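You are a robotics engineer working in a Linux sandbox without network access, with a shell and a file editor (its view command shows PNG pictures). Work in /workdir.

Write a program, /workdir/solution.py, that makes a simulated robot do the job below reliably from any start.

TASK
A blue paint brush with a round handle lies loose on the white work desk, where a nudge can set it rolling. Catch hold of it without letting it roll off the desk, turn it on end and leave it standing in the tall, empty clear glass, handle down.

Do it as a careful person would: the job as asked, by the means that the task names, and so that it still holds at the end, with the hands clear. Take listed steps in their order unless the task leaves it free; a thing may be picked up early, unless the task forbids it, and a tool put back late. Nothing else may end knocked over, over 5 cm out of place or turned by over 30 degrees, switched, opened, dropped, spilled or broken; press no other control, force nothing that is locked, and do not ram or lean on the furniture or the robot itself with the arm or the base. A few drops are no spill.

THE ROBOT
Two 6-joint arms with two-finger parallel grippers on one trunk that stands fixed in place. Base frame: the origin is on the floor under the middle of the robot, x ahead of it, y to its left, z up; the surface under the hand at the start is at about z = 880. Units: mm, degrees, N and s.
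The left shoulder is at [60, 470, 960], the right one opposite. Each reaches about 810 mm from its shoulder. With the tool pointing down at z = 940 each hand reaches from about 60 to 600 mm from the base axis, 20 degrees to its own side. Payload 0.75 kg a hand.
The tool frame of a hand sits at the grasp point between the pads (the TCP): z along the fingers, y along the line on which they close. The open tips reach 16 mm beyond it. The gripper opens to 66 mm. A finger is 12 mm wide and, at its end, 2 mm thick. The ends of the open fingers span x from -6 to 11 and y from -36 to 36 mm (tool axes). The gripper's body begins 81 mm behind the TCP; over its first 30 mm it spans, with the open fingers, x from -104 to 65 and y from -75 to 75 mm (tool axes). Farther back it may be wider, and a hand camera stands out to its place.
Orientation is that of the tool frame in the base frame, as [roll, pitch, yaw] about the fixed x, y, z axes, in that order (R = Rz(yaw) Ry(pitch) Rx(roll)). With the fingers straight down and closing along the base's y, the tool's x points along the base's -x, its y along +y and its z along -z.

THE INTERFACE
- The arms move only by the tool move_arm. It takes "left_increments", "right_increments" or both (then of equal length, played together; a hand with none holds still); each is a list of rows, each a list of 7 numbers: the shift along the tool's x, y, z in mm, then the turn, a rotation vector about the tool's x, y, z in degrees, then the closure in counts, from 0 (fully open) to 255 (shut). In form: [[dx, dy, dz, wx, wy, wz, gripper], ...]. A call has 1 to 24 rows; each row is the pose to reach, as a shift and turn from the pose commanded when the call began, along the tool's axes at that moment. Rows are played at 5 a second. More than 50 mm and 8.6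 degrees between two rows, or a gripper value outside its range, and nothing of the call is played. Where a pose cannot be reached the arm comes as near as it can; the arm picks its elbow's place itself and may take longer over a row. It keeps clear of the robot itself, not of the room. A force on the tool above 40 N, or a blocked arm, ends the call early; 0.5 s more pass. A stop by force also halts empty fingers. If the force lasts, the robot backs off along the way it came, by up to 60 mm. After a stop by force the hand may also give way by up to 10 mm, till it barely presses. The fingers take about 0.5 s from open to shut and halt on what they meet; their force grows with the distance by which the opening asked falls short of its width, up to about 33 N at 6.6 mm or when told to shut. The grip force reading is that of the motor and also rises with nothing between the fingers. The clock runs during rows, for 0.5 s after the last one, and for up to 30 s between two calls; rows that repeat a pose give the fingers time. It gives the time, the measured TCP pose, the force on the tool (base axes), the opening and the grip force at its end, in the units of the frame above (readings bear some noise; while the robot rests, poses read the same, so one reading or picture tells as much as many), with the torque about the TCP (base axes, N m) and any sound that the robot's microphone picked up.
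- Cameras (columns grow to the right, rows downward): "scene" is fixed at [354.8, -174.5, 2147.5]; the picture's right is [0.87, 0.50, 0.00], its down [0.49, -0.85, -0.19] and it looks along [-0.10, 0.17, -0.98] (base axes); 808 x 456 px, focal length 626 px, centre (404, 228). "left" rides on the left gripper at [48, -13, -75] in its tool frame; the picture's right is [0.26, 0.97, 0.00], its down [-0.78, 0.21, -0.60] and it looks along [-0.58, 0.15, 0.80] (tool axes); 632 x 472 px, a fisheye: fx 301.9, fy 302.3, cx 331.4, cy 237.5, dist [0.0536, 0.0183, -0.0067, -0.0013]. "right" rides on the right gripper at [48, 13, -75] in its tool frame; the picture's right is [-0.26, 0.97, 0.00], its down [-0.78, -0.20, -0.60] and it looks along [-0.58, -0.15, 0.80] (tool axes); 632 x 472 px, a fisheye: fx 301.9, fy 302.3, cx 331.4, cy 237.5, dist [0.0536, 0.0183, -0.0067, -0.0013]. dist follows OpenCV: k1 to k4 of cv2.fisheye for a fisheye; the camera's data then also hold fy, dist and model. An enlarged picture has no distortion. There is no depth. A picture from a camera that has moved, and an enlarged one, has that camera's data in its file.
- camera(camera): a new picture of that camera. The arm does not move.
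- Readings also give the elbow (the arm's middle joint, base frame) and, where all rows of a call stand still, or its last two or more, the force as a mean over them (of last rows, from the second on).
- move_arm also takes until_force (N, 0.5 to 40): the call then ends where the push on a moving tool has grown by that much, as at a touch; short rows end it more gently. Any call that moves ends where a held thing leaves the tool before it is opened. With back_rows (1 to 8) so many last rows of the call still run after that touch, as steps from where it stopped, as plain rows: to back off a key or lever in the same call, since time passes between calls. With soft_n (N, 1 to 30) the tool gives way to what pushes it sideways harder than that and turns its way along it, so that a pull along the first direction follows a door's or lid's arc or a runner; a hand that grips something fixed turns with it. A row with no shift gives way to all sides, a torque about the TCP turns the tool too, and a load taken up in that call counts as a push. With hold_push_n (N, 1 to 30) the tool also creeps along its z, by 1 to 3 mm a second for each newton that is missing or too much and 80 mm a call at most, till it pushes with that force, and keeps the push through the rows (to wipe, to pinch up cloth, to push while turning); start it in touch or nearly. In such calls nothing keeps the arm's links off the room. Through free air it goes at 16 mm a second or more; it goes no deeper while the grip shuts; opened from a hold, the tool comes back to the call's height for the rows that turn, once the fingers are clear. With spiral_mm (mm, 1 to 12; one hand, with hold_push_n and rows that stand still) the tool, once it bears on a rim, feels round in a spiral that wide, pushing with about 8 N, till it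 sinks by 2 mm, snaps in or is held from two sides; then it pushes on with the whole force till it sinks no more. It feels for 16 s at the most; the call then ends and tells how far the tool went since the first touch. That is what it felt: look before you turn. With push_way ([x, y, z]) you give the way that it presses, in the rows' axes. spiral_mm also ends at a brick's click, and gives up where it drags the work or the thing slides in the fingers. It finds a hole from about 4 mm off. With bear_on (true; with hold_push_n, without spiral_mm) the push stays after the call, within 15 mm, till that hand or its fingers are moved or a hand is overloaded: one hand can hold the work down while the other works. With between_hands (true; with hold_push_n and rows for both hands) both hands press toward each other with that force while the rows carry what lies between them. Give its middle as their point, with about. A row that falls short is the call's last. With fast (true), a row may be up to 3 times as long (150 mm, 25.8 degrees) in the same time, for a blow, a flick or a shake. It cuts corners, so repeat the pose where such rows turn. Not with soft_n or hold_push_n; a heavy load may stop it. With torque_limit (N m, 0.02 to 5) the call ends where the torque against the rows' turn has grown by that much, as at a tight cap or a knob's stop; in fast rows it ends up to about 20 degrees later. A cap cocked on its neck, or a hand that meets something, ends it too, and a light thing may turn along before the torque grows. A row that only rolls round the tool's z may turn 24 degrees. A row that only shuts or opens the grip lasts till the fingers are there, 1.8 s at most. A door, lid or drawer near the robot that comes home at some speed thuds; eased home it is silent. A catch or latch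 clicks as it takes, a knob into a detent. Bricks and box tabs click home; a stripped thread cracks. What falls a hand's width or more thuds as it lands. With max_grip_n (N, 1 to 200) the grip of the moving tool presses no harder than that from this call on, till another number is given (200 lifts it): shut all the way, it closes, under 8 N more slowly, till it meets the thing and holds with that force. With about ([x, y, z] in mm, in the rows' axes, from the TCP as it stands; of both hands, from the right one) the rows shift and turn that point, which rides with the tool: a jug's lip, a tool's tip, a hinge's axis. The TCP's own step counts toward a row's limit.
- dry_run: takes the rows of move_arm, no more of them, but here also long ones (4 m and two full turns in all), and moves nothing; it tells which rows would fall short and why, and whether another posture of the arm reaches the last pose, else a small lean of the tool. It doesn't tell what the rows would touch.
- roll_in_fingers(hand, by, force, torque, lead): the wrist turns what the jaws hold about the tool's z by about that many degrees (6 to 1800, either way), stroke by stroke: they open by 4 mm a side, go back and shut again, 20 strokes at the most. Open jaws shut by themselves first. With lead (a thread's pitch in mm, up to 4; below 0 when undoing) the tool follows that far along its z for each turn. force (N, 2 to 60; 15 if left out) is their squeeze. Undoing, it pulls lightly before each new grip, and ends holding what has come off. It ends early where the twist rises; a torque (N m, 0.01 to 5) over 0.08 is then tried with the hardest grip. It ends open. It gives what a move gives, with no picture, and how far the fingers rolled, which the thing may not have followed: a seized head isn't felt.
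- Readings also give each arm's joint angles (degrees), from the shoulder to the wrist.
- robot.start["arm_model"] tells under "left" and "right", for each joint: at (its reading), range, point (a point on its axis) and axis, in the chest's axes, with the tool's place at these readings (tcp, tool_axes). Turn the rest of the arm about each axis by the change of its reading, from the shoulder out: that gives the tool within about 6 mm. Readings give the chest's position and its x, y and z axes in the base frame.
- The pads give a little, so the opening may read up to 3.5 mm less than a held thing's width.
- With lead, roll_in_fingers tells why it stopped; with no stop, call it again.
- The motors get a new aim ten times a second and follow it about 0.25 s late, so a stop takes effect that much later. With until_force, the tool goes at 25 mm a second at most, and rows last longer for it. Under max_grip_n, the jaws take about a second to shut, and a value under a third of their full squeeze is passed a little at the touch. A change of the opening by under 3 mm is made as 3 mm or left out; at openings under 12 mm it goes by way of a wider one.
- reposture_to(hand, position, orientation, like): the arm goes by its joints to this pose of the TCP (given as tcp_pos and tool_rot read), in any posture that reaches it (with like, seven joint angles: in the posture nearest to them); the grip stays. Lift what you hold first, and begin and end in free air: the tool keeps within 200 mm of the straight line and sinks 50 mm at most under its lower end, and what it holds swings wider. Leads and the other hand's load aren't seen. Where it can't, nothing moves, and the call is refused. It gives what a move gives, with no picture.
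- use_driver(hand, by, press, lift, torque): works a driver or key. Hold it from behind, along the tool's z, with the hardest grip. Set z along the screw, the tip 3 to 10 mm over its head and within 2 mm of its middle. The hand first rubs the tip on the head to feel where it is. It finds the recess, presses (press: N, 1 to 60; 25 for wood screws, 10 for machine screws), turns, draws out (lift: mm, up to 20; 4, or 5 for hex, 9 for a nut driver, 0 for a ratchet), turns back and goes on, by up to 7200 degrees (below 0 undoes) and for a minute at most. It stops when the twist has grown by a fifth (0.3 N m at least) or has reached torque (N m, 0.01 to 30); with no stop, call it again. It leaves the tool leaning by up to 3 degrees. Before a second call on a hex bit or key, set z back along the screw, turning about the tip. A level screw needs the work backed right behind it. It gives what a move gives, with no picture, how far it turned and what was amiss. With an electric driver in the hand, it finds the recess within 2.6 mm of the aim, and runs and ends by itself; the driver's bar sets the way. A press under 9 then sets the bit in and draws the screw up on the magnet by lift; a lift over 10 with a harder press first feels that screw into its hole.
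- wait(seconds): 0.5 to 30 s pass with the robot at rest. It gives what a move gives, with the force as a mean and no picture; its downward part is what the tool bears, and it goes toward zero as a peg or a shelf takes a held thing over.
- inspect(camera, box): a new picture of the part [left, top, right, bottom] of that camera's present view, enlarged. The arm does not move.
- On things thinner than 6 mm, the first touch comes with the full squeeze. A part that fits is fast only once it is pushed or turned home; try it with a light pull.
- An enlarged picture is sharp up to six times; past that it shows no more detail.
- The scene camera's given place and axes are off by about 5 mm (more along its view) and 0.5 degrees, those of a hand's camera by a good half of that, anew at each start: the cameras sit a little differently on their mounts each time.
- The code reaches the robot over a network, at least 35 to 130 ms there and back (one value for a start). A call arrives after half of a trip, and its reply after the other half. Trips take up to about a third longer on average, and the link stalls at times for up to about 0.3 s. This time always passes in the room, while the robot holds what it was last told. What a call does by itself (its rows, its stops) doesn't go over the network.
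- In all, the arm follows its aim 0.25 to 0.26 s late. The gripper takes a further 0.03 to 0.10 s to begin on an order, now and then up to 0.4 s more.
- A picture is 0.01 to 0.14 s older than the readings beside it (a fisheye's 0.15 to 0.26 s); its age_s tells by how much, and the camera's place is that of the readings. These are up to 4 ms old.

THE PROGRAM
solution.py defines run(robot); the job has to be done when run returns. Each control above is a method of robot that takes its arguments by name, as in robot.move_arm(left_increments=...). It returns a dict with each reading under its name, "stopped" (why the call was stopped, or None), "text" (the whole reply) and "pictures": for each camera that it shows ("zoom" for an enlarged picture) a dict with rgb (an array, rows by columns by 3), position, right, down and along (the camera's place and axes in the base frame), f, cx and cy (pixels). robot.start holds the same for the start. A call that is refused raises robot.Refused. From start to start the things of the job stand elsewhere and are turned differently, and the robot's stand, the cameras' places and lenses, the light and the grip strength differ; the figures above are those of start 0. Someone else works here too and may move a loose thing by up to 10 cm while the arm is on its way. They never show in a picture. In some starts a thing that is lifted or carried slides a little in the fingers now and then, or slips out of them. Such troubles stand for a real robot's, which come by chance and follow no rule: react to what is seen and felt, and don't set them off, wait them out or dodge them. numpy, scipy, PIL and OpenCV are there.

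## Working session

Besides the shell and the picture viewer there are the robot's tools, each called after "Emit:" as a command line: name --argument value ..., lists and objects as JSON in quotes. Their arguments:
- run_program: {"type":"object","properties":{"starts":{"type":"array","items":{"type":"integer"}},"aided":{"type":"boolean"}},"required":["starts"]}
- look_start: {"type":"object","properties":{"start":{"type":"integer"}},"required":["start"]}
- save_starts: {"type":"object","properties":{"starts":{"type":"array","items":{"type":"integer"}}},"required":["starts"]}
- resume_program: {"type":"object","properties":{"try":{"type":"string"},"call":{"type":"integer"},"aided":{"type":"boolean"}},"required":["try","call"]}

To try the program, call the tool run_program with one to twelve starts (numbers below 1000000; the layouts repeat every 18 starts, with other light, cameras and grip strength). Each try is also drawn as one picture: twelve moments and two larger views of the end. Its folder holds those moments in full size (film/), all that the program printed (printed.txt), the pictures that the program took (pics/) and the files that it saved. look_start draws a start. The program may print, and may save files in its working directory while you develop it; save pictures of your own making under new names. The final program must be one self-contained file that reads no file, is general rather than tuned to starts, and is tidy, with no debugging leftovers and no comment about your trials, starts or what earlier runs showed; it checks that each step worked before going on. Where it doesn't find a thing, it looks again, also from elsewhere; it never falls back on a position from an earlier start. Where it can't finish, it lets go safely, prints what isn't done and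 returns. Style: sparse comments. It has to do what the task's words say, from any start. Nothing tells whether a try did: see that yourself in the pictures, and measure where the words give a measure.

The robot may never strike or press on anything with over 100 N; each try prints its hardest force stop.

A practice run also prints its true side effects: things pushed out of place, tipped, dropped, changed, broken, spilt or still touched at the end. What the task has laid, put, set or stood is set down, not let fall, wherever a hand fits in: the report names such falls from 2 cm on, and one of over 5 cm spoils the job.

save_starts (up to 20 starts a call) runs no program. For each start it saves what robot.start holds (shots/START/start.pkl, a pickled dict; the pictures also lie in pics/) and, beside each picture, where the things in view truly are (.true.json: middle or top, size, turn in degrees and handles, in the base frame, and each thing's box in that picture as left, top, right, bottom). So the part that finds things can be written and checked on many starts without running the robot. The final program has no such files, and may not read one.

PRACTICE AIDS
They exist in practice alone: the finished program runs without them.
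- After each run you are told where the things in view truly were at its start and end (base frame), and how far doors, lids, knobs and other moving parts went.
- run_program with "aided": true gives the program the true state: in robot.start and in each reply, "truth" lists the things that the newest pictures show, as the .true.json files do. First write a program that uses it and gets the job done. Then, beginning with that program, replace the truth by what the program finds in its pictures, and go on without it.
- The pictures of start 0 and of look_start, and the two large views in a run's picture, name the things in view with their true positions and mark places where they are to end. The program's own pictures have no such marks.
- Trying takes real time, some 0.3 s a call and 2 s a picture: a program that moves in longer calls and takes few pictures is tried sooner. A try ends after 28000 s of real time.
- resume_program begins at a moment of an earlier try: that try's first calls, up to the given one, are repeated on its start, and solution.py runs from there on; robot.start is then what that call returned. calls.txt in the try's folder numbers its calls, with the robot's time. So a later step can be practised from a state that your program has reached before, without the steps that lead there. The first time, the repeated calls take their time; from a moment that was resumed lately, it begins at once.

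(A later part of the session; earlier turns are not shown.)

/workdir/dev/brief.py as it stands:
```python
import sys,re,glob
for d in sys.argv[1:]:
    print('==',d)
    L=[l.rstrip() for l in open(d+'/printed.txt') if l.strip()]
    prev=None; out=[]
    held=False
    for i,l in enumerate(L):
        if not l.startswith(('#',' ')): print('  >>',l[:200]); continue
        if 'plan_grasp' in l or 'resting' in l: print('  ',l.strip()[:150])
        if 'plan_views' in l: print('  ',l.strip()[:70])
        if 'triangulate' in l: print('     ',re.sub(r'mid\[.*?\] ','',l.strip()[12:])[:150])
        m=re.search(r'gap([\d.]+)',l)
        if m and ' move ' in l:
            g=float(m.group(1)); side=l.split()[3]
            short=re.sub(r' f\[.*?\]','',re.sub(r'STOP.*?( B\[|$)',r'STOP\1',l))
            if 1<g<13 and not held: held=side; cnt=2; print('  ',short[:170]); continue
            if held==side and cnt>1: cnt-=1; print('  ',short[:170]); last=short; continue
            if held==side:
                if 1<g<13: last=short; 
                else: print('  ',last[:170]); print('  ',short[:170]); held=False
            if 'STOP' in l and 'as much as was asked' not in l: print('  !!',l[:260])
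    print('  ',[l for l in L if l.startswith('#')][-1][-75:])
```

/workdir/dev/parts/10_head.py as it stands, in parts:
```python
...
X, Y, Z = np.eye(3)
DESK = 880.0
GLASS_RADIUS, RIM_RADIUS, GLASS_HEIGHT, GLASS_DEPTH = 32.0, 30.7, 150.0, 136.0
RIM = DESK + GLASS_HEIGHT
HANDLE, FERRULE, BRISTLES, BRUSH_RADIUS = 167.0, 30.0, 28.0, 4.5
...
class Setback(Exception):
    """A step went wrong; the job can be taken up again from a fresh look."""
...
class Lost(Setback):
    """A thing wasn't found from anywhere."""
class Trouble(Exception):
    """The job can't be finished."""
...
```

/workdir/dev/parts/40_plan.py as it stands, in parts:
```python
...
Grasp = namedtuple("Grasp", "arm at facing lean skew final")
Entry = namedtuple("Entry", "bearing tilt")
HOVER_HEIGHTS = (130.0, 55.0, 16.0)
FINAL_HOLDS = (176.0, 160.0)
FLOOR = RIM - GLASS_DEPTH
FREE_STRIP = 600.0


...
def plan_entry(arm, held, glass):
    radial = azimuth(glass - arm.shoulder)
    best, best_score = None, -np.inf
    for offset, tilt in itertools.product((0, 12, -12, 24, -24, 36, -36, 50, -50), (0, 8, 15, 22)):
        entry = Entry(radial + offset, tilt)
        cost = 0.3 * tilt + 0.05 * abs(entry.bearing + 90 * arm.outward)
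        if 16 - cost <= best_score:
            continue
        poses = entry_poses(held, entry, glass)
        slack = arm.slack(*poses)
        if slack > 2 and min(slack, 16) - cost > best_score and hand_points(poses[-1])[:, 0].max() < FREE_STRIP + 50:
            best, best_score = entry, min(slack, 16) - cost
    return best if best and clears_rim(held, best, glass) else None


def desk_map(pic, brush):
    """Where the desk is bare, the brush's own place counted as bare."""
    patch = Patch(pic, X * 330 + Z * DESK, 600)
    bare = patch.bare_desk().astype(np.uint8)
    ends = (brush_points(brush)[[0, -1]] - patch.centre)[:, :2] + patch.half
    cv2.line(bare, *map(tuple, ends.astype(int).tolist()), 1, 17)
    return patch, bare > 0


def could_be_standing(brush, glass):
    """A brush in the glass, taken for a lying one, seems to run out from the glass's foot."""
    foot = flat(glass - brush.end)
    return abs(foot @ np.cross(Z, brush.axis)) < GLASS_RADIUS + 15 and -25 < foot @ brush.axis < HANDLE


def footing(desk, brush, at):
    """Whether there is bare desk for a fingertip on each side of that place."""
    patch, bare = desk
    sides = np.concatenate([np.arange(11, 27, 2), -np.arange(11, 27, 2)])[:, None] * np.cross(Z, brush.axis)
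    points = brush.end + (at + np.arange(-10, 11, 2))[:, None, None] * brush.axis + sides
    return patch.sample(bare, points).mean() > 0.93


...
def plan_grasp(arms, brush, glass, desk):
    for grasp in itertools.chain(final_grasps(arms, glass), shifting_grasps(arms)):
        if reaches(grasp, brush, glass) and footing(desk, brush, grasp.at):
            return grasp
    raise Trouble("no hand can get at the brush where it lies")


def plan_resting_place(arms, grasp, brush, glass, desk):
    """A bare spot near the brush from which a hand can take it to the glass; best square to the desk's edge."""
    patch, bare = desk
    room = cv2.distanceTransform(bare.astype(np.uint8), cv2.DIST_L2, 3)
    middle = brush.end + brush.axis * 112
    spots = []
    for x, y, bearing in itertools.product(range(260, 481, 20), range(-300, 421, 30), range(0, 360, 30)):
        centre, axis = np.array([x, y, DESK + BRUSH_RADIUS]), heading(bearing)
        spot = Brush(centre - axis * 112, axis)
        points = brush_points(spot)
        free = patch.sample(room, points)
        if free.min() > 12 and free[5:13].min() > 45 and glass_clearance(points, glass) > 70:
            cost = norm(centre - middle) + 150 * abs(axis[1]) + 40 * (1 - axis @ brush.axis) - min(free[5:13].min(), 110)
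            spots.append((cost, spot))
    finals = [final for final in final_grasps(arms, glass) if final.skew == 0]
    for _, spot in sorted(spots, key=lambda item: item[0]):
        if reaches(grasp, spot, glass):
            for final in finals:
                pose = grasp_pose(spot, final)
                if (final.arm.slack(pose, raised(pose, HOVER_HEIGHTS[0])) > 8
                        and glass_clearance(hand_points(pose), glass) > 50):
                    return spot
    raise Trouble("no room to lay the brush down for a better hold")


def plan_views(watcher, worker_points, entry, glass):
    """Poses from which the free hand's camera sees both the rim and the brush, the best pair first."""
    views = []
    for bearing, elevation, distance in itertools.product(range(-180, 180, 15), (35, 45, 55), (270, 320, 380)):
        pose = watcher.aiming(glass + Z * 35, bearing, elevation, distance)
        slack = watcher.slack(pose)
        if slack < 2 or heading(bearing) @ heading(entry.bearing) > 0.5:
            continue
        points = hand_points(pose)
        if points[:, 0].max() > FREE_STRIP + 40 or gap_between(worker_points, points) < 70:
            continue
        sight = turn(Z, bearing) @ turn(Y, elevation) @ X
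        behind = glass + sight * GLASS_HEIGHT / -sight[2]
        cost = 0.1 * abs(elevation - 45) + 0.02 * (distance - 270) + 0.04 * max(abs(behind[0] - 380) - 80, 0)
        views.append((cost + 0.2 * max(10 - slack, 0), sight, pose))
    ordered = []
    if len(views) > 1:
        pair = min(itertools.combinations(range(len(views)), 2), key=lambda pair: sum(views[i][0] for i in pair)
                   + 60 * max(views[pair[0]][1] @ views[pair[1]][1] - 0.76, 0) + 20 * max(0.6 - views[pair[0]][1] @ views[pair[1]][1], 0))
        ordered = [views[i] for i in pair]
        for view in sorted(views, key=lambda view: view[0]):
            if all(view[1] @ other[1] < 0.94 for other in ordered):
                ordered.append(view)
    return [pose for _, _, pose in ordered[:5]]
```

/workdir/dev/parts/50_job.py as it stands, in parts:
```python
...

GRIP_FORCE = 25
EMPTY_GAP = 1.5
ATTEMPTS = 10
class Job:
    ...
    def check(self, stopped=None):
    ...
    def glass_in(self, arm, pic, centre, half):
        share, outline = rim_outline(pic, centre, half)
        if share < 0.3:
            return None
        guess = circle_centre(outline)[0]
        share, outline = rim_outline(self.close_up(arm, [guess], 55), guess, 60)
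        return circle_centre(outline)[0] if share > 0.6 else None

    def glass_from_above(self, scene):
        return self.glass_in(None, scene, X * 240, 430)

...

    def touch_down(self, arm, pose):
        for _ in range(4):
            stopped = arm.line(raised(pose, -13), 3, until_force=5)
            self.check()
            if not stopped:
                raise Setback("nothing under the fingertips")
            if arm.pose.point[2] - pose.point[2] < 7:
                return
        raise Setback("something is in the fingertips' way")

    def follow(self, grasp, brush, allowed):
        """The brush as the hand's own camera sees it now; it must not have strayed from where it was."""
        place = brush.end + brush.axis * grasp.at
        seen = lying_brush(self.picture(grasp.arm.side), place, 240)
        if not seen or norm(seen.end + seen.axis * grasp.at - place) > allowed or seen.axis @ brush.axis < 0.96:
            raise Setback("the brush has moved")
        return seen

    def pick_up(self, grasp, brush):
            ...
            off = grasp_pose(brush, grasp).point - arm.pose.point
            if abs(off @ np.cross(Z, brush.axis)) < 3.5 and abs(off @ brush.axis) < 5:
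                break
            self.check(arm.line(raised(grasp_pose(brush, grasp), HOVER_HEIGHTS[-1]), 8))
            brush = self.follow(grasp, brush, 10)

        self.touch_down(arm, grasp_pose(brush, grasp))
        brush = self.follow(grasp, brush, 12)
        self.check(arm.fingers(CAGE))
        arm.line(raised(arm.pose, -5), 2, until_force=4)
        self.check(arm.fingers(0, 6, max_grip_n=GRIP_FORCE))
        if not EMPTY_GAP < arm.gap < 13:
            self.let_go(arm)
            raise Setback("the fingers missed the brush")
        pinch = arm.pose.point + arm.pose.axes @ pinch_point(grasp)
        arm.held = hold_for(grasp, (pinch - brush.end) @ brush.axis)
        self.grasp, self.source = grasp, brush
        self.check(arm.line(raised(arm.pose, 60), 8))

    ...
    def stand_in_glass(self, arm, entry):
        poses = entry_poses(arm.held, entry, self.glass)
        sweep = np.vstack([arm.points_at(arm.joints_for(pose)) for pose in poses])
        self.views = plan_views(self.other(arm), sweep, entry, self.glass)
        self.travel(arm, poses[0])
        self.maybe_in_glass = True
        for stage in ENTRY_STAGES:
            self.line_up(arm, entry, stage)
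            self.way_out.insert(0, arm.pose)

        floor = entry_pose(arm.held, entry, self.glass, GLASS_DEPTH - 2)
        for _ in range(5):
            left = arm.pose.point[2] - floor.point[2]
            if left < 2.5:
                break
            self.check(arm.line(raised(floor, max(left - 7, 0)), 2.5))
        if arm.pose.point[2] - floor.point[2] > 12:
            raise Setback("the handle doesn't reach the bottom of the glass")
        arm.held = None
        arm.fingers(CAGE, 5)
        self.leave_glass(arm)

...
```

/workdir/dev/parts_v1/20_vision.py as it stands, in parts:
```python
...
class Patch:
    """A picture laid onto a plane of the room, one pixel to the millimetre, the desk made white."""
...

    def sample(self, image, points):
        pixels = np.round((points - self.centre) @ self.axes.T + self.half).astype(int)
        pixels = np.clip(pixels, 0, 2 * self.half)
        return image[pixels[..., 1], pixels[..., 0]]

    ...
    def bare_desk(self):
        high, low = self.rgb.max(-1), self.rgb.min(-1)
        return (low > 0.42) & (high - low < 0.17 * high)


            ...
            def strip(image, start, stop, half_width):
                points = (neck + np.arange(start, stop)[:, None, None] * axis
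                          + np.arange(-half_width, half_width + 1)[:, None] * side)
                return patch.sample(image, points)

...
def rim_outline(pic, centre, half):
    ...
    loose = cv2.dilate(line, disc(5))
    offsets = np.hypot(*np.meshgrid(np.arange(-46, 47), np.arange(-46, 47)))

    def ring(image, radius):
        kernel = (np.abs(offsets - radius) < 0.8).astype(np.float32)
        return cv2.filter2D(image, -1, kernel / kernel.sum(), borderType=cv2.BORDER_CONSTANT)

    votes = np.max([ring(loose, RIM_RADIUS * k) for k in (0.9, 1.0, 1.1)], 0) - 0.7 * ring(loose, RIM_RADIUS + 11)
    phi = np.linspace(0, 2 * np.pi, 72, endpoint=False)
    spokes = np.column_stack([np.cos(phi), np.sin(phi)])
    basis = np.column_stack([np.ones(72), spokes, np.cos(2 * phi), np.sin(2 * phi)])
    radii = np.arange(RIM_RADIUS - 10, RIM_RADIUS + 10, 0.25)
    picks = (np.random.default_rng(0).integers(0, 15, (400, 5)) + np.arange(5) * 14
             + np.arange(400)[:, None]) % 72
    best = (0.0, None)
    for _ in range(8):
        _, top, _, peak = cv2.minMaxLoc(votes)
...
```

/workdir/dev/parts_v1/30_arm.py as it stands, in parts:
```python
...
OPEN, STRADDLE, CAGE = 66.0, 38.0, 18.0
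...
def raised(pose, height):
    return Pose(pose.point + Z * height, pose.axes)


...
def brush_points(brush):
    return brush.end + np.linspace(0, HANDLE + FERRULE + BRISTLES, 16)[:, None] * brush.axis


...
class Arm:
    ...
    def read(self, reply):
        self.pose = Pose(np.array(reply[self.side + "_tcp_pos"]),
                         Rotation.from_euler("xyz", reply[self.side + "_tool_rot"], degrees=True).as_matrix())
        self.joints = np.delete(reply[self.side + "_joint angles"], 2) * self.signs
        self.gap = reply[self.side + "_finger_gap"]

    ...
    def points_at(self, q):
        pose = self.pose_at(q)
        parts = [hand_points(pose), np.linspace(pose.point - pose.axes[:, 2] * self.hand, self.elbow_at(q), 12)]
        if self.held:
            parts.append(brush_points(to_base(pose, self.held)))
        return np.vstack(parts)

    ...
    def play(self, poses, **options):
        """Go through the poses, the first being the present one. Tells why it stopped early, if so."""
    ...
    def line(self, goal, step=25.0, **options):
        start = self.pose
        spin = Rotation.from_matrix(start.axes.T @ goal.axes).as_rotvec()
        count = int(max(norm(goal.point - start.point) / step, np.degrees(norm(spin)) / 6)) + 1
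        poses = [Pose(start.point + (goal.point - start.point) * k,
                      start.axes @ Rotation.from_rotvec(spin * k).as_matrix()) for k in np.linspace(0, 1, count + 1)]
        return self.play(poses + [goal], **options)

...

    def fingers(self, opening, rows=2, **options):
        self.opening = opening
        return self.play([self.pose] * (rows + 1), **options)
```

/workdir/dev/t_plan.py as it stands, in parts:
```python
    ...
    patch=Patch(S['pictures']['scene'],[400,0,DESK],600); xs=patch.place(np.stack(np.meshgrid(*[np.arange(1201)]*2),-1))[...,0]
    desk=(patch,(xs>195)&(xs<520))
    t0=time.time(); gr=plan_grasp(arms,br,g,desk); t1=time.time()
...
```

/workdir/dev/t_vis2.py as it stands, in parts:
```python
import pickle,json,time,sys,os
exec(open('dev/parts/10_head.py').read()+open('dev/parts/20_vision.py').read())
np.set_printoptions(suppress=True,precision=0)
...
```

View /tmp/m.png

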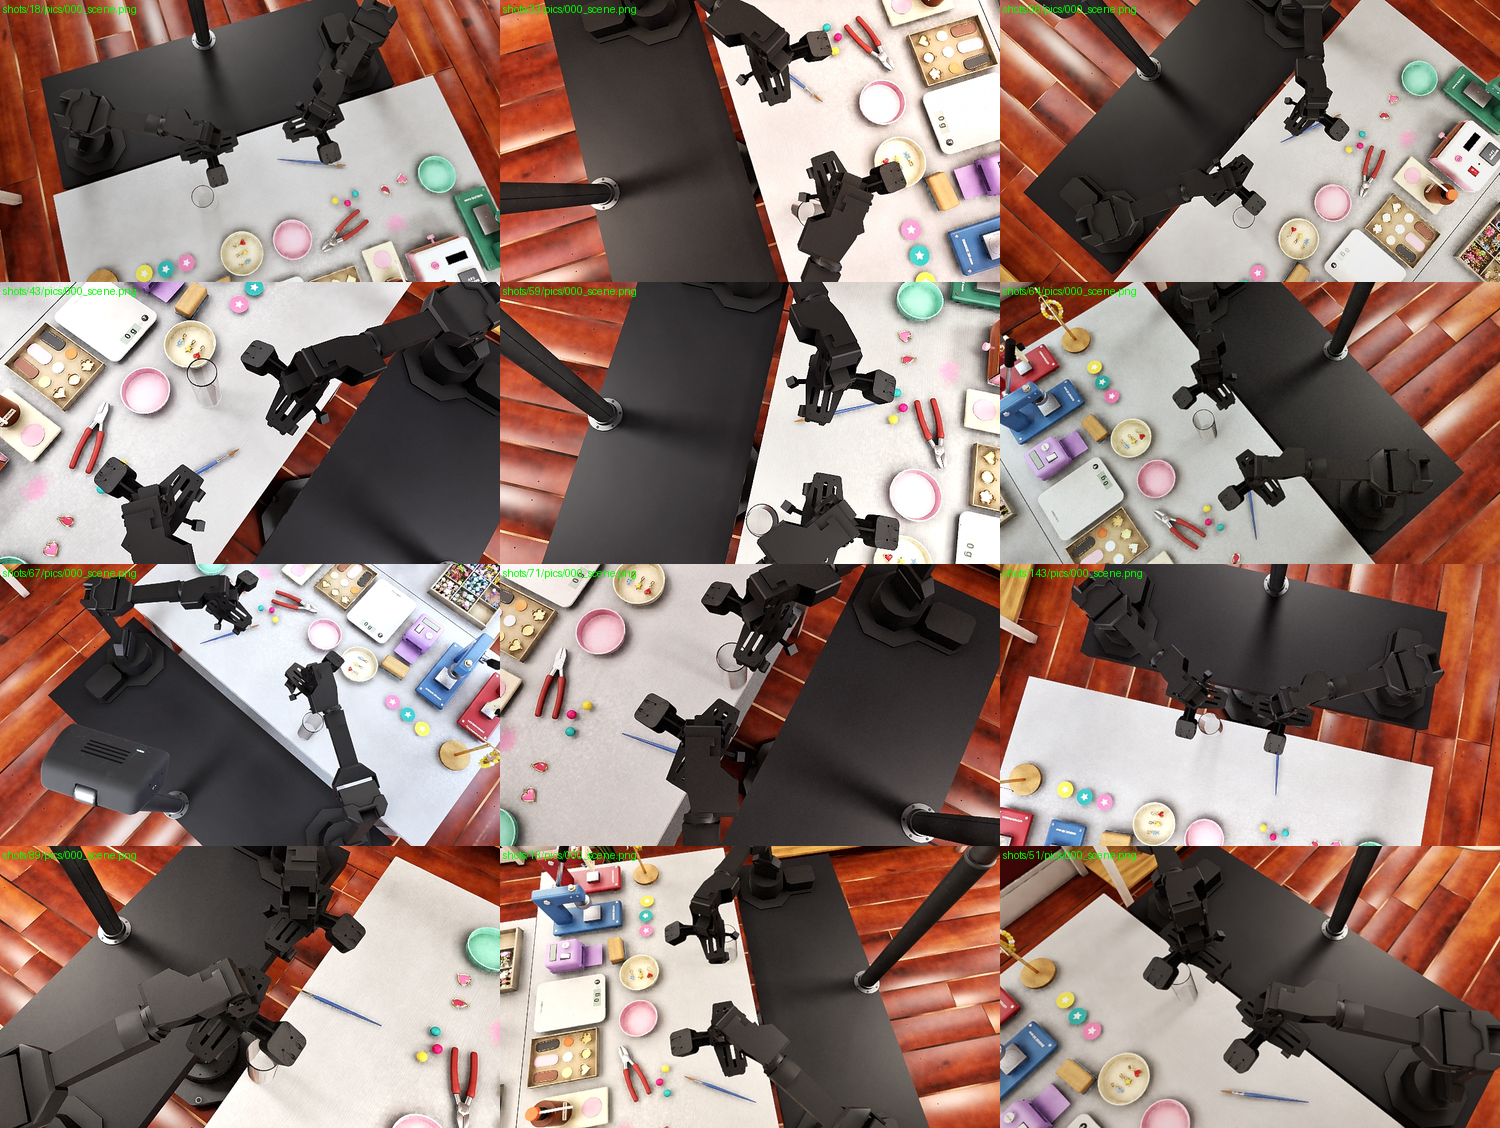

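```bash
cd /workdir; python3 - <<'E'
def sub(p,a,b,n=1):
    s=open(p).read(); assert s.count(a)>=1,(p,a); open(p,'w').write(s.replace(a,b))
V='dev/parts/20_vision.py'; A='dev/parts/30_arm.py'; P='dev/parts/40_plan.py'; J='dev/parts/50_job.py'; H='dev/parts/10_head.py'
sub(H,"DESK = 880.0\n","DESK = 880.0\nFREE_STRIP = (150.0, 650.0)  # x between the robot's own base and the tall things at the back\n")
sub(P,"FREE_STRIP = 600.0\n","")
sub(P,"FREE_STRIP + 50","FREE_STRIP[1]"); sub(P,"FREE_STRIP + 40","FREE_STRIP[1] - 10"); sub(J,"FREE_STRIP + 50","FREE_STRIP[1]")
sub(V,"""    phi = np.linspace(0, 2 * np.pi, 72""","""    votes[:, :max(int(FREE_STRIP[0] - centre[0] + half), 0)] = -1
    phi = np.linspace(0, 2 * np.pi, 72""")
sub(J,"self.glass_in(None, scene, X * 240, 430)","self.glass_in(None, scene, X * 200, 450)")
sub(A,'''    def fingers(self''','''    def press(self, force, rows):
        """Creep straight down until the tool pushes with that force."""
        return self.play([self.pose] * (rows + 1), hold_push_n=force, push_way=(-self.pose.axes[2]).tolist())

    def fingers(self''')
s=open(J).read()
a=s.index("    def touch_down"); b=s.index("    def follow")
s=s[:a]+'''    def touch_down(self, arm, pose):
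        """Lower the fingertips onto the desk. Joint friction hides a light touch, so look for a standstill."""
        self.check(arm.press(PRESS_FORCE, 10))
        for _ in range(8):
            height = arm.pose.point[2]
            if height < pose.point[2] - 17:
                raise Setback("nothing under the fingertips")
            self.check(arm.press(PRESS_FORCE, 5))
            if height - arm.pose.point[2] < 1.0:
                break
        if arm.pose.point[2] > pose.point[2] + 13:
            raise Setback("something is in the fingertips' way")

'''+s[b:]
s=s.replace('''        self.check(arm.fingers(CAGE))
        arm.line(raised(arm.pose, -5), 2, until_force=4)
''','''        arm.opening = CAGE
        self.check(arm.press(PRESS_FORCE, 4))
''')
s=s.replace("GRIP_FORCE = 25\n","GRIP_FORCE, PRESS_FORCE = 25, 4\n")
s=s.replace("GLASS_DEPTH - 2)","GLASS_DEPTH + 1)")
s=s.replace("desk_map(pic, brush)","desk_map(pic, brush, np.vstack([arm.points_at(arm.joints) for arm in self.arms]))")
open(J,'w').write(s)
s=open(P).read()
a=s.index("def desk_map"); b=s.index("def could_be_standing")
s=s[:a]+'''def desk_map(pic, brush, robot_points):
    """Where the desk is bare, the brush's own place included, and where the picture doesn't show it."""
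    patch = Patch(pic, X * 330 + Z * DESK, 600)
    bare, hidden = patch.bare_desk().astype(np.uint8), (~patch.seen).astype(np.uint8)
    cv2.line(bare, *map(tuple, patch.pixels(brush_points(brush)[[0, -1]]).tolist()), 1, 17)
    for ray in robot_points - pic["position"]:
        if ray[2] < -30:
            scale = (DESK - pic["position"][2]) / ray[2]
            cv2.circle(hidden, tuple(patch.pixels(pic["position"] + ray * scale).tolist()), int(25 * scale), 1, -1)
    return DeskMap(patch, bare > 0, hidden > 0)


'''+s[b:]
s=s.replace('Entry = namedtuple("Entry", "bearing tilt")\n','Entry = namedtuple("Entry", "bearing tilt")\nDeskMap = namedtuple("DeskMap", "patch bare hidden")\n')
s=s.replace('''    patch, bare = desk
    sides''','''    sides''')
s=s.replace("return patch.sample(bare, points).mean() > 0.93","return desk.patch.sample(desk.bare | desk.hidden, points).mean() > 0.93")
s=s.replace('''    patch, bare = desk
    room = cv2.distanceTransform(bare.astype''','''    room = cv2.distanceTransform(desk.bare.astype''')
s=s.replace("free = patch.sample(room","free = desk.patch.sample(room")
s=s.replace('raise Trouble("no hand can get','raise Lost("no hand can get')
open(P,'w').write(s)
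sub(V,'''    def sample(self, image, points):
        pixels = np.round((points - self.centre) @ self.axes.T + self.half).astype(int)
        pixels = np.clip(pixels, 0, 2 * self.half)
''','''    def pixels(self, points):
        return np.round((points - self.centre) @ self.axes.T + self.half).astype(int)

    def sample(self, image, points):
        pixels = np.clip(self.pixels(points), 0, 2 * self.half)
''')
sub('dev/t_plan.py',"desk=(patch,(xs>195)&(xs<520))","desk=DeskMap(patch,(xs>195)&(xs<520),xs<-1e9)")
E
cat >> dev/log.py <<'E'
E
python3 - <<'E'
p='/workdir/dev/build.sh'
open(p,'w').write('''#!/bin/bash
cd /workdir
cat dev/parts/*.py > solution.py
[ "$1" = final ] || cat dev/log.py >> solution.py
[ -n "$1" -a "$1" != final ] && cat dev/fault_$1.py >> solution.py
python3 -m py_compile solution.py && wc -l solution.py
''')
E
cat > dev/fault_blind.py <<'E'

Job.glass_from_above = lambda self, scene: None
Job.glass_has_moved = lambda self: False
_lb = lying_brush
lying_brush = lambda pic, c, h: None if h == 560 else _lb(pic, c, h)
E
dev/build.sh blind
```

```text
1123 solution.py
```

Emit:
run_program --starts '[17,13,7,23]' --aided true

```text
start 17: the program ran to its end; ended at 237 s after 178 calls; force stops 0; side effects: none; picture: runs/015_start17/film.png
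truly, at the start (base frame, mm): art brush middle [385.0, 129.0, 885.0], turned -171.0 degrees; jar of brushes top [330.0, -93.0, 894.0], turned -84.0 degrees; tall glass middle [330.0, -93.0, 955.0], turned -84.0 degrees; focal bead middle [600.0, 130.0, 891.0], turned -90.0 degrees; focal bead middle [600.0, 200.0, 891.0], turned -90.0 degrees; focal bead middle [620.0, 165.0, 891.0], turned -90.0 degrees; wet resin bezel pendant middle [620.0, 300.0, 882.0], turned -70.0 degrees
truly, at the end (base frame, mm): art brush middle [311.0, -98.0, 1005.0], turned -156.0 degrees; jar of brushes top [330.0, -93.0, 894.0], turned -84.0 degrees; tall glass middle [330.0, -93.0, 955.0], turned -84.0 degrees; cured resin bezel pendant middle [600.0, 365.0, 882.0], turned -105.0 degrees; green finished dish middle [625.0, 470.0, 891.0], turned -90.0 degrees; badge kit middle [631.0, -435.0, 883.0], turned -90.0 degrees; badge kit middle [623.0, -500.0, 883.0], turned -90.0 degrees; badge kit middle [633.0, -370.0, 883.0], turned -90.0 degrees; wet resin bezel pendant middle [620.0, 300.0, 882.0], turned -70.0 degrees

start 13: the program ran to its end; ended at 315 s after 218 calls; force stops 0; side effects: none; picture: runs/015_start13/film.png
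truly, at the start (base frame, mm): art brush middle [349.0, 266.0, 885.0], turned -29.0 degrees; jar of brushes top [255.0, -166.0, 894.0], turned -144.0 degrees; tall glass middle [255.0, -166.0, 955.0], turned -144.0 degrees; focal bead middle [500.0, 180.0, 891.0], turned -90.0 degrees; focal bead middle [500.0, 250.0, 891.0], turned -90.0 degrees; focal bead middle [520.0, 215.0, 891.0], turned -90.0 degrees; picked heart charm middle [532.0, -150.0, 887.0], turned -84.0 degrees; picked star charm middle [560.0, -150.0, 887.0], turned -90.0 degrees; cream sorting dish middle [560.0, -150.0, 891.0], turned -90.0 degrees; pink pick dish middle [570.0, 10.0, 891.0], turned -90.0 degrees; wet resin bezel pendant middle [520.0, 350.0, 882.0], turned -70.0 degrees; picked bear charm middle [588.0, -150.0, 887.0], turned -90.0 degrees; jewelry pliers middle [593.0, 166.0, 888.0], turned -70.0 degrees; badge kit middle [533.0, -320.0, 883.0], turned -90.0 degrees; felt buffing block middle [635.0, -250.0, 897.0], turned -85.0 degrees; badge kit middle [531.0, -385.0, 883.0], turned -90.0 degrees
truly, at the end (base frame, mm): art brush middle [241.0, -152.0, 1005.0], turned 144.0 degrees; jar of brushes top [255.0, -166.0, 894.0], turned -144.0 degrees; tall glass middle [255.0, -166.0, 955.0], turned -144.0 degrees; ordered wristlet middle [520.0, -633.0, 1021.0], turned 0.0 degrees; badge kit middle [523.0, -450.0, 883.0], turned -90.0 degrees; badge kit middle [531.0, -385.0, 883.0], turned -90.0 degrees; badge kit middle [533.0, -320.0, 883.0], turned -90.0 degrees; focal bead middle [500.0, 250.0, 891.0], turned -90.0 degrees; order stand middle [520.0, -580.0, 985.0], turned -90.0 degrees; focal bead middle [520.0, 215.0, 891.0], turned -90.0 degrees; focal bead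 middle [500.0, 180.0, 891.0], turned -90.0 degrees; badge press lever middle [699.0, -437.0, 1128.0], turned to -0.0 degrees (shut 0.0, open 55.0); picked heart charm middle [532.0, -150.0, 887.0], turned -84.0 degrees; letter stamping press letter dial middle [666.0, -575.0, 1007.0], turned to 0.0 degrees (shut 0.0, open 300.0)
truly, parts that move: eyelet press lever turns from 0 (shut) to 55 (open) degrees: -0 at the start, -0 to -0 on the way, -0 at the end; badge press lever turns from 0 (shut) to 55 (open) degrees: -0 at the start, -0 to -0 on the way, -0 at the end; letter stamping press letter dial turns from 0 (shut) to 300 (open) degrees: 0 at the start, 0 to 0 on the way, 0 at the end; badge press ram slides from 0 (shut) to 48 (open) mm: -0 at the start, -0 to -0 on the way, -0 at the end

start 7: the program ran to its end; ended at 118 s after 87 calls; force stops 0; side effects: none; picture: runs/015_start7/film.png
truly, at the start (base frame, mm): art brush middle [399.0, 144.0, 885.0], turned -114.0 degrees; jar of brushes top [492.0, -22.0, 894.0], turned -159.0 degrees; tall glass middle [492.0, -22.0, 955.0], turned -159.0 degrees; picked heart charm middle [582.0, -100.0, 887.0], turned -84.0 degrees; focal bead middle [550.0, 230.0, 891.0], turned -90.0 degrees; focal bead middle [550.0, 300.0, 891.0], turned -90.0 degrees; picked star charm middle [610.0, -100.0, 887.0], turned -90.0 degrees; cream sorting dish middle [610.0, -100.0, 891.0], turned -90.0 degrees; focal bead middle [570.0, 265.0, 891.0], turned -90.0 degrees; pink pick dish middle [620.0, 60.0, 891.0], turned -90.0 degrees; picked bear charm middle [638.0, -100.0, 887.0], turned -90.0 degrees; badge kit middle [583.0, -270.0, 883.0], turned -90.0 degrees; jewelry pliers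 middle [643.0, 217.0, 888.0], turned -70.0 degrees; wet resin bezel pendant middle [570.0, 400.0, 882.0], turned -70.0 degrees
truly, at the end (base frame, mm): art brush middle [473.0, -26.0, 1005.0], turned -154.0 degrees; jar of brushes top [492.0, -22.0, 894.0], turned -159.0 degrees; ordered wristlet middle [570.0, -583.0, 1021.0], turned 0.0 degrees; cured resin bezel pendant middle [550.0, 465.0, 882.0], turned -105.0 degrees; focal bead middle [550.0, 300.0, 891.0], turned -90.0 degrees; badge kit middle [573.0, -400.0, 883.0], turned -90.0 degrees; order stand middle [570.0, -530.0, 985.0], turned -90.0 degrees; wet resin bezel pendant middle [570.0, 400.0, 882.0], turned -70.0 degrees; badge kit middle [581.0, -335.0, 883.0], turned -90.0 degrees; focal bead middle [550.0, 230.0, 891.0], turned -90.0 degrees; focal bead middle [570.0, 265.0, 891.0], turned -90.0 degrees; badge kit middle [583.0, -270.0, 883.0], turned -90.0 degrees; green finished dish middle [575.0, 570.0, 891.0], turned -90.0 degrees
truly, parts that move: badge press lever turns from 0 (shut) to 55 (open) degrees: -0 at the start, -0 to -0 on the way, -0 at the end; bead scale tare button slides from 0 (shut) to 2 (open) mm: -0 at the start, -0 to -0 on the way, -0 at the end

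start 23: the program ran to its end; ended at 148 s after 101 calls; force stops 0; side effects: none; picture: runs/015_start23/film.png
truly, at the start (base frame, mm): art brush middle [368.0, 122.0, 885.0], turned -154.0 degrees; jar of brushes top [235.0, -175.0, 894.0], turned 159.0 degrees; tall glass middle [235.0, -175.0, 955.0], turned 159.0 degrees; focal bead middle [500.0, 130.0, 891.0], turned -90.0 degrees; picked heart charm middle [532.0, -200.0, 887.0], turned -84.0 degrees; focal bead middle [500.0, 200.0, 891.0], turned -90.0 degrees; focal bead middle [520.0, 165.0, 891.0], turned -90.0 degrees; picked star charm middle [560.0, -200.0, 887.0], turned -90.0 degrees; cream sorting dish middle [560.0, -200.0, 891.0], turned -90.0 degrees; picked bear charm middle [588.0, -200.0, 887.0], turned -90.0 degrees; badge kit middle [533.0, -370.0, 883.0], turned -90.0 degrees; pink pick dish middle [570.0, -40.0, 891.0], turned -90.0 degrees; jewelry pliers middle [593.0, 116.0, 888.0], turned -70.0 degrees; wet resin bezel pendant middle [520.0, 300.0, 882.0], turned -70.0 degrees; badge kit middle [531.0, -435.0, 883.0], turned -90.0 degrees; felt buffing block middle [635.0, -300.0, 897.0], turned -85.0 degrees
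truly, at the end (base frame, mm): art brush middle [227.0, -193.0, 1005.0], turned -107.0 degrees; jar of brushes top [235.0, -175.0, 894.0], turned 159.0 degrees; tall glass middle [235.0, -175.0, 955.0], turned 159.0 degrees; badge kit middle [531.0, -435.0, 883.0], turned -90.0 degrees; badge kit middle [533.0, -370.0, 883.0], turned -90.0 degrees; badge kit middle [523.0, -500.0, 883.0], turned -90.0 degrees; ordered wristlet middle [520.0, -683.0, 1021.0], turned 0.0 degrees; order stand middle [520.0, -630.0, 985.0], turned -90.0 degrees; picked heart charm middle [532.0, -200.0, 887.0], turned -84.0 degrees; focal bead middle [520.0, 165.0, 891.0], turned -90.0 degrees; badge press lever middle [699.0, -487.0, 1128.0], turned to -0.0 degrees (shut 0.0, open 55.0); picked star charm middle [560.0, -200.0, 887.0], turned -90.0 degrees; cream sorting dish middle [560.0, -200.0, 891.0], turned -90.0 degrees; focal bead middle [500.0, 130.0, 891.0], turned -90.0 degrees; felt buffing block middle [635.0, -300.0, 897.0], turned -85.0 degrees
truly, parts that move: badge press lever turns from 0 (shut) to 55 (open) degrees: -0 at the start, -0 to -0 on the way, -0 at the end; eyelet press lever turns from 0 (shut) to 55 (open) degrees: -0 at the start, -0 to -0 on the way, -0 at the end
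```

```bash
cd /workdir; python3 dev/brief.py runs/015_start* | grep -v '      end\|plan_views\|^   [ 0-9.-]*\] gap' | cut -c1-150; cat > dev/v.sh <<'E'
#!/bin/bash
grep -v '^ *$\|upright\|insp\| came ' $1/printed.txt | sed 's/STOP stopped in row \([0-9]*\).*the c/STOP\1/; s/ f\[[^]]*\]//; s/ gf[0-9.]*//; s/mid\[[^]]*\] //; s/array//g' | tr -s ' ' | cut -c1-150
E
chmod +x dev/v.sh; dev/v.sh runs/015_start17 | head -70
```

```text
== runs/015_start13
   plan_grasp ('left', (176.0, 1, 18, 0, True))
  >> Taking a fresh look: the brush has moved.
   plan_grasp ('left', (120.0, -1, 28, 0, False))
   #53 66.0 move l n6 d[0. 0. 0.] p[345.7 370.3 890.1] gap7.4 gf23.6 B[346, 360, 885] y-14 t57 z[877, 892] G[255, -166] t0
   #54 68.4 move l n9 d[ 28.7   0.1 -52.7] p[341.6 373.7 935.9] gap7.2 gf23.1 B[345, 367, 931] y-13 t55 z[922, 940] G[255, -166] t0
   plan_resting_place end[260.  232.  884.5] mid[260.  119.5 884.5] axis[-0.0, -1.0, 0.0] az-90
   #64 95.2 move l n5 d[0. 0. 0.] p[259.7 118.  894.1] gap7.2 gf22.7 B[256, 106, 885] y-91 t53 z[876, 894] G[255, -166] t0
   #65 97.0 move l n5 d[0. 0. 0.] p[261.7 118.5 894. ] gap18.0 gf0.1 B[256, 106, 885] y-91 t54 z[877, 892] G[255, -166] t0
   plan_grasp ('left', (176.0, 1, 18, -6, True))
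  >> Taking a fresh look: the brush has moved.
   plan_grasp ('left', (176.0, 1, 18, 0, True))
  >> Taking a fresh look: the brush has moved.
   plan_grasp ('left', (176.0, 1, 18, 0, True))
  >> Taking a fresh look: the brush has moved.
   plan_grasp ('left', (176.0, 1, 18, -6, True))
  >> Taking a fresh look: the brush has moved.
   plan_grasp ('left', (176.0, 1, 18, -6, True))
  >> Taking a fresh look: the brush has moved.
   plan_grasp ('left', (176.0, 1, 18, 0, True))
   #172 235.4 move l n6 d[0. 0. 0.] p[253.6  55.5 895.3] gap6.4 gf29.7 B[251, 107, 885] y-91 t32 z[878, 891] G[255, -166] t0
   #173 237.8 move l n9 d[ 16.5   0.6 -57.7] p[252.5  58.1 934.2] gap6.4 gf30.5 B[250, 111, 926] y-91 t33 z[915, 938] G[255, -166] t0
  >> Taking a fresh look: the brush can't be made out at the glass.
   #207 290.2 move l n4 d[ 5.5 -1.3 -0.1] p[ 266.5 -151.3 1075.9] gap6.4 gf30.4 B[256, -166, 1009] y-152 t88 z[896, 1121] G[255, -166] t0
   #208 292.0 move l n5 d[0. 0. 0.] p[ 266.1 -151.5 1075.8] gap18.4 gf0.0 B[252, -164, 1006] y177 t88 z[894, 1119] G[255, -166] t0
  >> The brush stands in the glass, handle down.
== runs/015_start17
   plan_grasp ('left', (176.0, 1, 18, 0, True))
  >> Taking a fresh look: the brush has moved.
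   plan_grasp ('left', (176.0, 1, 18, 0, True))
  >> Taking a fresh look: the brush has moved.
   plan_grasp ('left', (176.0, 1, 18, 0, True))
  >> Taking a fresh look: the brush has moved.
   plan_grasp ('left', (176.0, 1, 18, 0, True))
   #136 166.3 move l n6 d[0. 0. 0.] p[324.9 127.5 890.9] gap6.8 gf20.2 B[386, 124, 885] y-169 t1 z[880, 890] G[330, -93] t0
   #137 168.8 move l n9 d[ 18.7   0.3 -57. ] p[322.2 130.6 931. ] gap6.7 gf19.9 B[385, 130, 925] y-168 t2 z[920, 930] G[330, -93] t0
   #168 215.1 move l n3 d[ 2.7 -0.6  1.2] p[ 343.6  -71.9 1078. ] gap6.7 gf20.1 B[330, -92, 1006] y-81 t89 z[894, 1119] G[330, -93] t0
   #169 216.9 move l n5 d[0. 0. 0.] p[ 343.9  -71.7 1075.4] gap17.8 gf0.0 B[327, -93, 1007] y-128 t88 z[894, 1119] G[330, -93] t0
  >> The brush stands in the glass, handle down.
== runs/015_start23
   plan_grasp ('left', (176.0, 1, 18, 0, True))
  >> Taking a fresh look: the brush has moved.
   plan_grasp ('left', (176.0, 1, 18, 0, True))
   #59 72.2 move l n6 d[0. 0. 0.] p[257.2 145.1 896.5] gap6.4 gf29.5 B[320, 165, 884] y-165 t72 z[877, 892] G[235, -175] t0
   #60 74.5 move l n9 d[ 18.8   0.5 -57. ] p[254.4 150.6 935.9] gap6.4 gf28.4 B[316, 170, 923] y-165 t69 z[914, 932] G[235, -175] t0
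   #89 121.4 move l n3 d[ 3.2  0.2 -0.8] p[ 230.5 -168.  1066.2] gap6.4 gf28.9 B[233, -176, 1006] y-26 t89 z[894, 1119] G[235, -175] t0
   #90 123.6 move l n5 d[0. 0. 0.] p[ 230.5 -168.  1066.2] gap18.2 gf0.1 B[227, -193, 1005] y-107 t89 z[893, 1117] G[235, -175] t0
  >> The brush stands in the glass, handle down.
== runs/015_start7
   plan_grasp ('left', (176.0, 1, 18, 0, True))
  >> Taking a fresh look: the brush has moved.
   plan_grasp ('left', (176.0, 1, 18, 0, True))
   #44 51.8 move l n6 d[0. 0. 0.] p[328.5  62.3 897.5] gap6.6 gf26.6 B[351, 111, 885] y-117 t2 z[880, 890] G[492, -22] t0
   #45 54.1 move l n9 d[ 18.1  -0.  -57.2] p[327.7  65.  933.5] gap6.6 gf26.1 B[350, 114, 922] y-117 t2 z[914, 930] G[492, -22] t0
   #76 96.0 move l n3 d[ 3.1 -1.5  1.4] p[ 486.6  -14.9 1065.2] gap6.6 gf26.0 B[493, -20, 1006] y-69 t88 z[894, 1119] G[492, -22] t0
   #77 97.8 move l n5 d[0. 0. 0.] p[ 487.1  -15.7 1057. ] gap17.7 gf0.1 B[489, -21, 1006] y-123 t89 z[894, 1119] G[492, -22] t0
  >> The brush stands in the glass, handle down.
#1 3.0 move r n12 d[ -18. -285.9 -7.3] p[ 283.5 -412.6 1136.5] gap66.0 B[385, 129, 885] y-171 t0 z[880, 890] G[330, -93] t0
#2 6.7 move l n15 d[-12.7 295.3 -56.3] p[ 282.3 410.7 1138.4] gap66.0 B[385, 129, 885] y-171 t0 z[880, 890] G[330, -93] t0
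#5 8.5 move l n5 d[-52.2 -71.5 -23. ] p[ 308.9 333.2 1163.3] gap66.0 B[385, 129, 885] y-171 t0 z[880, 890] G[330, -93] t0
 rim_outline (0.39, (([ 221.8, 396.4, 1030. ]), 24.50355320980556))
 rim_outline (0.35, (([ 239.5, 399. , 1030. ]), 27.377133677906798))
#8 10.8 move l n6 d[ -12.6 -139.4 24.8] p[ 323.8 189.7 1164.6] gap66.0 B[385, 129, 885] y-171 t0 z[880, 890] G[330, -93] t0
 rim_outline (0.39, (([ 221.7, 161.6, 1030. ]), 28.143749139609312))
 rim_outline (0.39, (([ 221. , 161.4, 1030. ]), 28.638436280718246))
#11 12.9 move l n5 d[ 9.8 -98.2 5.3] p[ 274.3 103.3 1166. ] gap66.0 B[385, 129, 885] y-171 t0 z[880, 890] G[330, -93] t0
 rim_outline (0.53, (([ 317.4, -80.8, 1030. ]), 30.52684858734161))
 rim_outline (0.65, (([ 318.4, -81.9, 1030. ]), 31.05431246806617))
#14 15.9 move l n10 d[180.1 131. -46.7] p[ 245.1 330.6 1165.4] gap66.0 B[385, 129, 885] y-171 t0 z[880, 890] G[330, -93] t0
 lying_brush None
#16 17.8 move l n5 d[ -18. -101.1 21.8] p[ 255.9 229.8 1163.5] gap66.0 B[385, 129, 885] y-171 t0 z[880, 890] G[330, -93] t0
 lying_brush end[472.8 160.2 884.5] axis[-0.97, -0.23, 0.0] az-167
 plan_grasp ('left', (176.0, 1, 18, 0, True))
#18 23.7 move l n23 d[-112.9 -53.3 131. ] p[ 299.1 117.9 1032.5] gap38.0 B[385, 129, 885] y-171 t0 z[880, 890] G[330, -93] t0
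 lying_brush end[483. 168.5 884.5] axis[-0.97, -0.24, 0.0] az-166
#20 26.1 move l n7 d[-15. -6.3 79.6] p[305.5 123.5 952.7] gap38.0 B[385, 129, 885] y-171 t0 z[880, 890] G[330, -93] t0
 lying_brush end[490.5 177.3 884.5] axis[-0.96, -0.27, 0.0] az-165
#22 27.7 move l n4 d[-0.4 -3.2 41.5] p[317.7 129.4 913.3] gap38.0 B[385, 129, 885] y-171 t0 z[880, 890] G[330, -93] t0
 lying_brush end[494.4 180.3 884.5] axis[-0.96, -0.28, 0.0] az-164
#24 30.5 move l n10 d[0. 0. 0.] p[319. 128.4 891.4] gap37.0 B[385, 129, 885] y-171 t0 z[880, 890] G[330, -93] t0
#25 32.1 move l n5 d[0. 0. 0.] p[318.9 128.6 891.5] gap37.3 B[385, 129, 885] y-171 t0 z[880, 890] G[330, -93] t0
 lying_brush None
Taking a fresh look: the brush has moved.
#27 33.7 move l n4 d[ 18.9 -0.1 -56.9] p[316. 132.9 928.9] gap38.0 B[385, 129, 885] y-171 t0 z[880, 890] G[330, -93] t0
#28 39.2 move l n24 d[ 104.7 -268.2 -161.5] p[ 298.3 399.8 1132.5] gap38.0 B[385, 129, 885] y-171 t0 z[880, 890] G[330, -93] t0
#29 40.5 move l n3 d[ 20.6 6.8 -11.8] p[ 282.4 415.4 1144.6] gap38.0 B[385, 129, 885] y-171 t0 z[880, 890] G[330, -93] t0
#32 42.5 move l n6 d[-53.5 -75.9 -14.7] p[ 310.1 331.6 1163.8] gap38.0 B[385, 129, 885] y-171 t0 z[880, 890] G[330, -93] t0
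 rim_outline (0.4, (([ 581.5, 368.8, 1030. ]), 25.92804019297332))
 rim_outline (0.32, (([ 584.5, 367.1, 1030. ]), 24.902170684602254))
#35 44.8 move l n6 d[ -11.3 -137.2 25.4] p[ 320.4 189.2 1163.9] gap38.0 B[385, 129, 885] y-171 t0 z[880, 890] G[330, -93] t0
 rim_outline (0.39, (([ 219.5, 160.9, 1030. ]), 27.746422632504043))
 rim_outline (0.35, (([ 218.5, 160.8, 1030. ]), 28.796649491542425))
#38 46.9 move l n5 d[ 6.6 -95.7 3.6] p[ 273.5 104.8 1167.5] gap38.0 B[385, 129, 885] y-171 t0 z[880, 890] G[330, -93] t0
 rim_outline (0.35, (([ 513.3, -189.8, 1030. ]), 24.233271314346197))
 rim_outline (0.0, False)
#41 50.8 move l n14 d[213.3 215.9 -43.8] p[ 283.9 412.1 1141. ] gap38.0 B[385, 129, 885] y-171 t0 z[880, 890] G[330, -93] t0
#42 52.4 move r n5 d[-53.5 73.2 -23.7] p[ 311.6 -330.1 1162.5] gap66.0 B[385, 129, 885] y-171 t0 z[880, 890] G[330, -93] t0
 rim_outline (0.92, (([ 334.5, -115.3, 1030. ]), 28.170071019310818))
 rim_outline (0.88, (([ 334.7, -115.4, 1030. ]), 28.1967923924116))
#45 54.5 move r n5 d[ 27.2 -84. 12.6] p[ 283.2 -405.9 1139. ] gap66.0 B[385, 129, 885] y-171 t0 z[880, 890] G[330, -93] t0
#46 56.3 move l n6 d[ 14.9 -92.3 -18.9] p[ 238.7 333.3 1162.4] gap38.0 B[385, 129, 885] y-171 t0 z[880, 890] G[330, -93] t0
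 lying_brush None
#48 58.4 move l n6 d[ -21.9 -105.4 15.6] p[ 262. 225.5 1163.8] gap38.0 B[385, 129, 885] y-171 t0 z[880, 890] G[330, -93] t0
 lying_brush None
#50 60.0 move l n4 d[-12. -84.1 6.8] p[ 231.6 147. 1170.2] gap38.0 B[385, 129, 885] y-171 t0 z[880, 890] G[330, -93] t0
 lying_brush None
#52 61.7 move l n4 d[ -6.1 -14.7 -6.7] p[ 232. 126.6 1170.4] gap38.0 B[385, 129, 885] y-171 t0 z[880, 890] G[330, -93] t0
 lying_brush end[466.7 168.9 884.5] axis[-0.98, -0.21, 0.0] az-168
 plan_grasp ('left', (176.0, 1, 18, 0, True))
#54 67.0 move l n20 d[ -3. 78.8 133.1] p[ 288.1 131.1 1041.9] gap38.0 B[385, 129, 885] y-171 t0 z[880, 890] G[330, -93] t0
 lying_brush end[482.2 171.4 884.5] axis[-0.97, -0.25, 0.0] az-166
#56 69.4 move l n8 d[-11. 4.7 91.3] p[307.1 124.2 952.3] gap38.0 B[385, 129, 885] y-171 t0 z[880, 890] G[330, -93] t0
 lying_brush end[490.8 177.6 884.5] axis[-0.96, -0.27, 0.0] az-165
#58 70.9 move l n4 d[-1.5 -2.8 40.8] p[316.9 130.4 913. ] gap38.0 B[385, 129, 885] y-171 t0 z[880, 890] G[330, -93] t0
 lying_brush end[494.3 180.7 884.5] axis[-0.96, -0.28, 0.0] az-164
#60 73.7 move l n10 d[0. 0. 0.] p[317.2 130.4 891. ] gap37.4 B[385, 129, 885] y-171 t0 z[880, 890] G[330, -93] t0
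#61 75.3 move l n5 d[0. 0. 0.] p[317.2 130.5 890.9] gap37.4 B[385, 129, 885] y-171 t0 z[880, 890] G[330, -93] t0
 lying_brush None
Taking a fresh look: the brush has moved.
#63 77.0 move l n4 d[ 18.7 0.2 -57. ] p[314.3 134.7 929.7] gap38.0 B[385, 129, 885] y-171 t0 z[880, 890] G[330, -93] t0
#64 82.5 move l n24 d[ 104.8 -265. -162. ] p[ 297.7 397.6 1131.7] gap38.0 B[385, 129, 885] y-171 t0 z[880, 890] G[330, -93] t0
#65 83.7 move l n3 d[ 20.4 6.8 -11.9] p[ 282. 412.7 1143.1] gap38.0 B[385, 129, 885] y-171 t0 z[880, 890] G[330, -93] t0
#68 85.7 move l n6 d[-53. -73.3 -15.8] p[ 309.3 333.4 1163.1] gap38.0 B[385, 129, 885] y-171 t0 z[880, 890] G[330, -93] t0
 rim_outline (0.4, (([ 222.3, 396. , 1030. ]), 24.667918116761495))
 rim_outline (0.35, (([ 240.3, 397.7, 1030. ]), 26.83945352500783))
#71 88.0 move l n6 d[ -11.3 -139.1 24.8] p[ 323.1 190.3 1165.5] gap38.0 B[385, 129, 885] y-171 t0 z[880, 890] G[330, -93] t0
 rim_outline (0.38, (([ 220.7, 162.1, 1030. ]), 28.34314526276176))
```

```bash
cd /workdir; cat > dev/dataset.py <<'E'
"""Pictures of the runs with truth and what the program printed next."""
import pickle,glob,re,os,json
import numpy as np, cv2
def load(d):
    P=pickle.load(open(d+'/pics.pkl','rb'))
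    files=sorted(f for f in glob.glob(d+'/pics/*.png') if not os.path.basename(f).startswith('000'))
    L=[l.rstrip() for l in open(d+'/printed.txt') if l.strip()]
    idx={int(l[1:].split()[0]):i for i,l in enumerate(L) if l.startswith('#')}
    assert len(files)==len(P),(d,len(files),len(P))
    for f,(n,cam,meta,T) in zip(files,P):
        pic=dict(meta,rgb=cv2.imread(f)[...,::-1].copy())
        nxt=L[idx[n]+1] if idx[n]+1<len(L) else ''
        yield f,n,cam,pic,T,nxt
if __name__=='__main__':
    import sys
    for d in sys.argv[1:]:
        for f,n,cam,pic,T,nxt in load(d):
            if 'lying_brush None' in nxt and cam!='scene': print(f)
E
python3 dev/dataset.py runs/015_start* | tr '\n' ' '; dev/v.sh runs/015_start13 | grep -v 'rim_out\|move r' | awk '/resting/{f=1} f' | grep -B3 'Taking' | cut -c1-130
```

```text
runs/015_start17/pics/017_left.png runs/015_start17/pics/031_left.png runs/015_start17/pics/055_left.png runs/015_start17/pics/058_left.png runs/015_start17/pics/060_left.png runs/015_start17/pics/073_left.png runs/015_start17/pics/096_left.png runs/015_start17/pics/099_left.png runs/015_start17/pics/101_left.png runs/015_start17/pics/114_left.png runs/015_start17/pics/138_left.png runs/015_start23/pics/022_left.png runs/015_start23/pics/032_left.png runs/015_start23/pics/054_left.png runs/015_start7/pics/014_left.png runs/015_start7/pics/021_left.png  plan_grasp ('left', (176.0, 1, 18, -6, True))
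#85 125.2 move l n18 d[ -1.3 -281.1 193.2] p[ 221.1 19.8 1026.5] gap38.0 B[256, 106, 885] y-91 t54 z[877, 892] G[255, -166] t0
 lying_brush end[253.5 241. 884.5] axis[-0.02, -1.0, 0.0] az-91
Taking a fresh look: the brush has moved.
--
 plan_grasp ('left', (176.0, 1, 18, 0, True))
#98 140.8 move l n15 d[ -5.5 -274.8 188.1] p[ 223.6 22.3 1028.9] gap38.0 B[256, 106, 885] y-91 t54 z[877, 892] G[255, -166] t0
 lying_brush end[252.7 240.9 884.5] axis[-0.02, -1.0, 0.0] az-91
Taking a fresh look: the brush has moved.
--
 plan_grasp ('left', (176.0, 1, 18, 0, True))
#110 156.8 move l n18 d[ -5.5 -279.2 192.5] p[ 223.7 21. 1026.1] gap38.0 B[256, 106, 885] y-91 t54 z[877, 892] G[255, -166] t0
 lying_brush end[253.6 239.9 884.5] axis[-0.03, -1.0, 0.0] az-92
Taking a fresh look: the brush has moved.
--
 plan_grasp ('left', (176.0, 1, 18, -6, True))
#130 181.7 move l n18 d[ -6. -279. 187.8] p[ 225.6 20.3 1027. ] gap38.0 B[256, 106, 885] y-91 t54 z[877, 892] G[255, -166] t0
 lying_brush end[253.5 240.9 884.5] axis[-0.02, -1.0, 0.0] az-91
Taking a fresh look: the brush has moved.
--
 plan_grasp ('left', (176.0, 1, 18, -6, True))
#149 206.4 move l n18 d[ -0.9 -280.2 190. ] p[ 222.6 18.2 1025.1] gap38.0 B[256, 106, 885] y-91 t54 z[877, 892] G[255, -166] t0
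 lying_brush end[253.7 240.9 884.5] axis[-0.02, -1.0, 0.0] az-91
Taking a fresh look: the brush has moved.
--
#174 242.5 move l n20 d[ 493.8 125.6 -206.1] p[ 383.9 480.4 1284.9] gap6.4 B[385, 470, 1212] y-36 t88 z[1100, 1325] G[255, -166] t
#175 243.7 move l n3 d[ 23.9 -10.5 23.5] p[ 378.7 461.4 1256.4] gap6.4 B[379, 455, 1183] y-57 t85 z[1071, 1296] G[255, -166] t0
#176 244.8 move l n2 d[-0.1 1.9 1.7] p[ 381.2 459.2 1254.7] gap6.4 B[381, 453, 1181] y-60 t84 z[1069, 1294] G[255, -166] t0
Taking a fresh look: the brush can't be made out at the glass.
```

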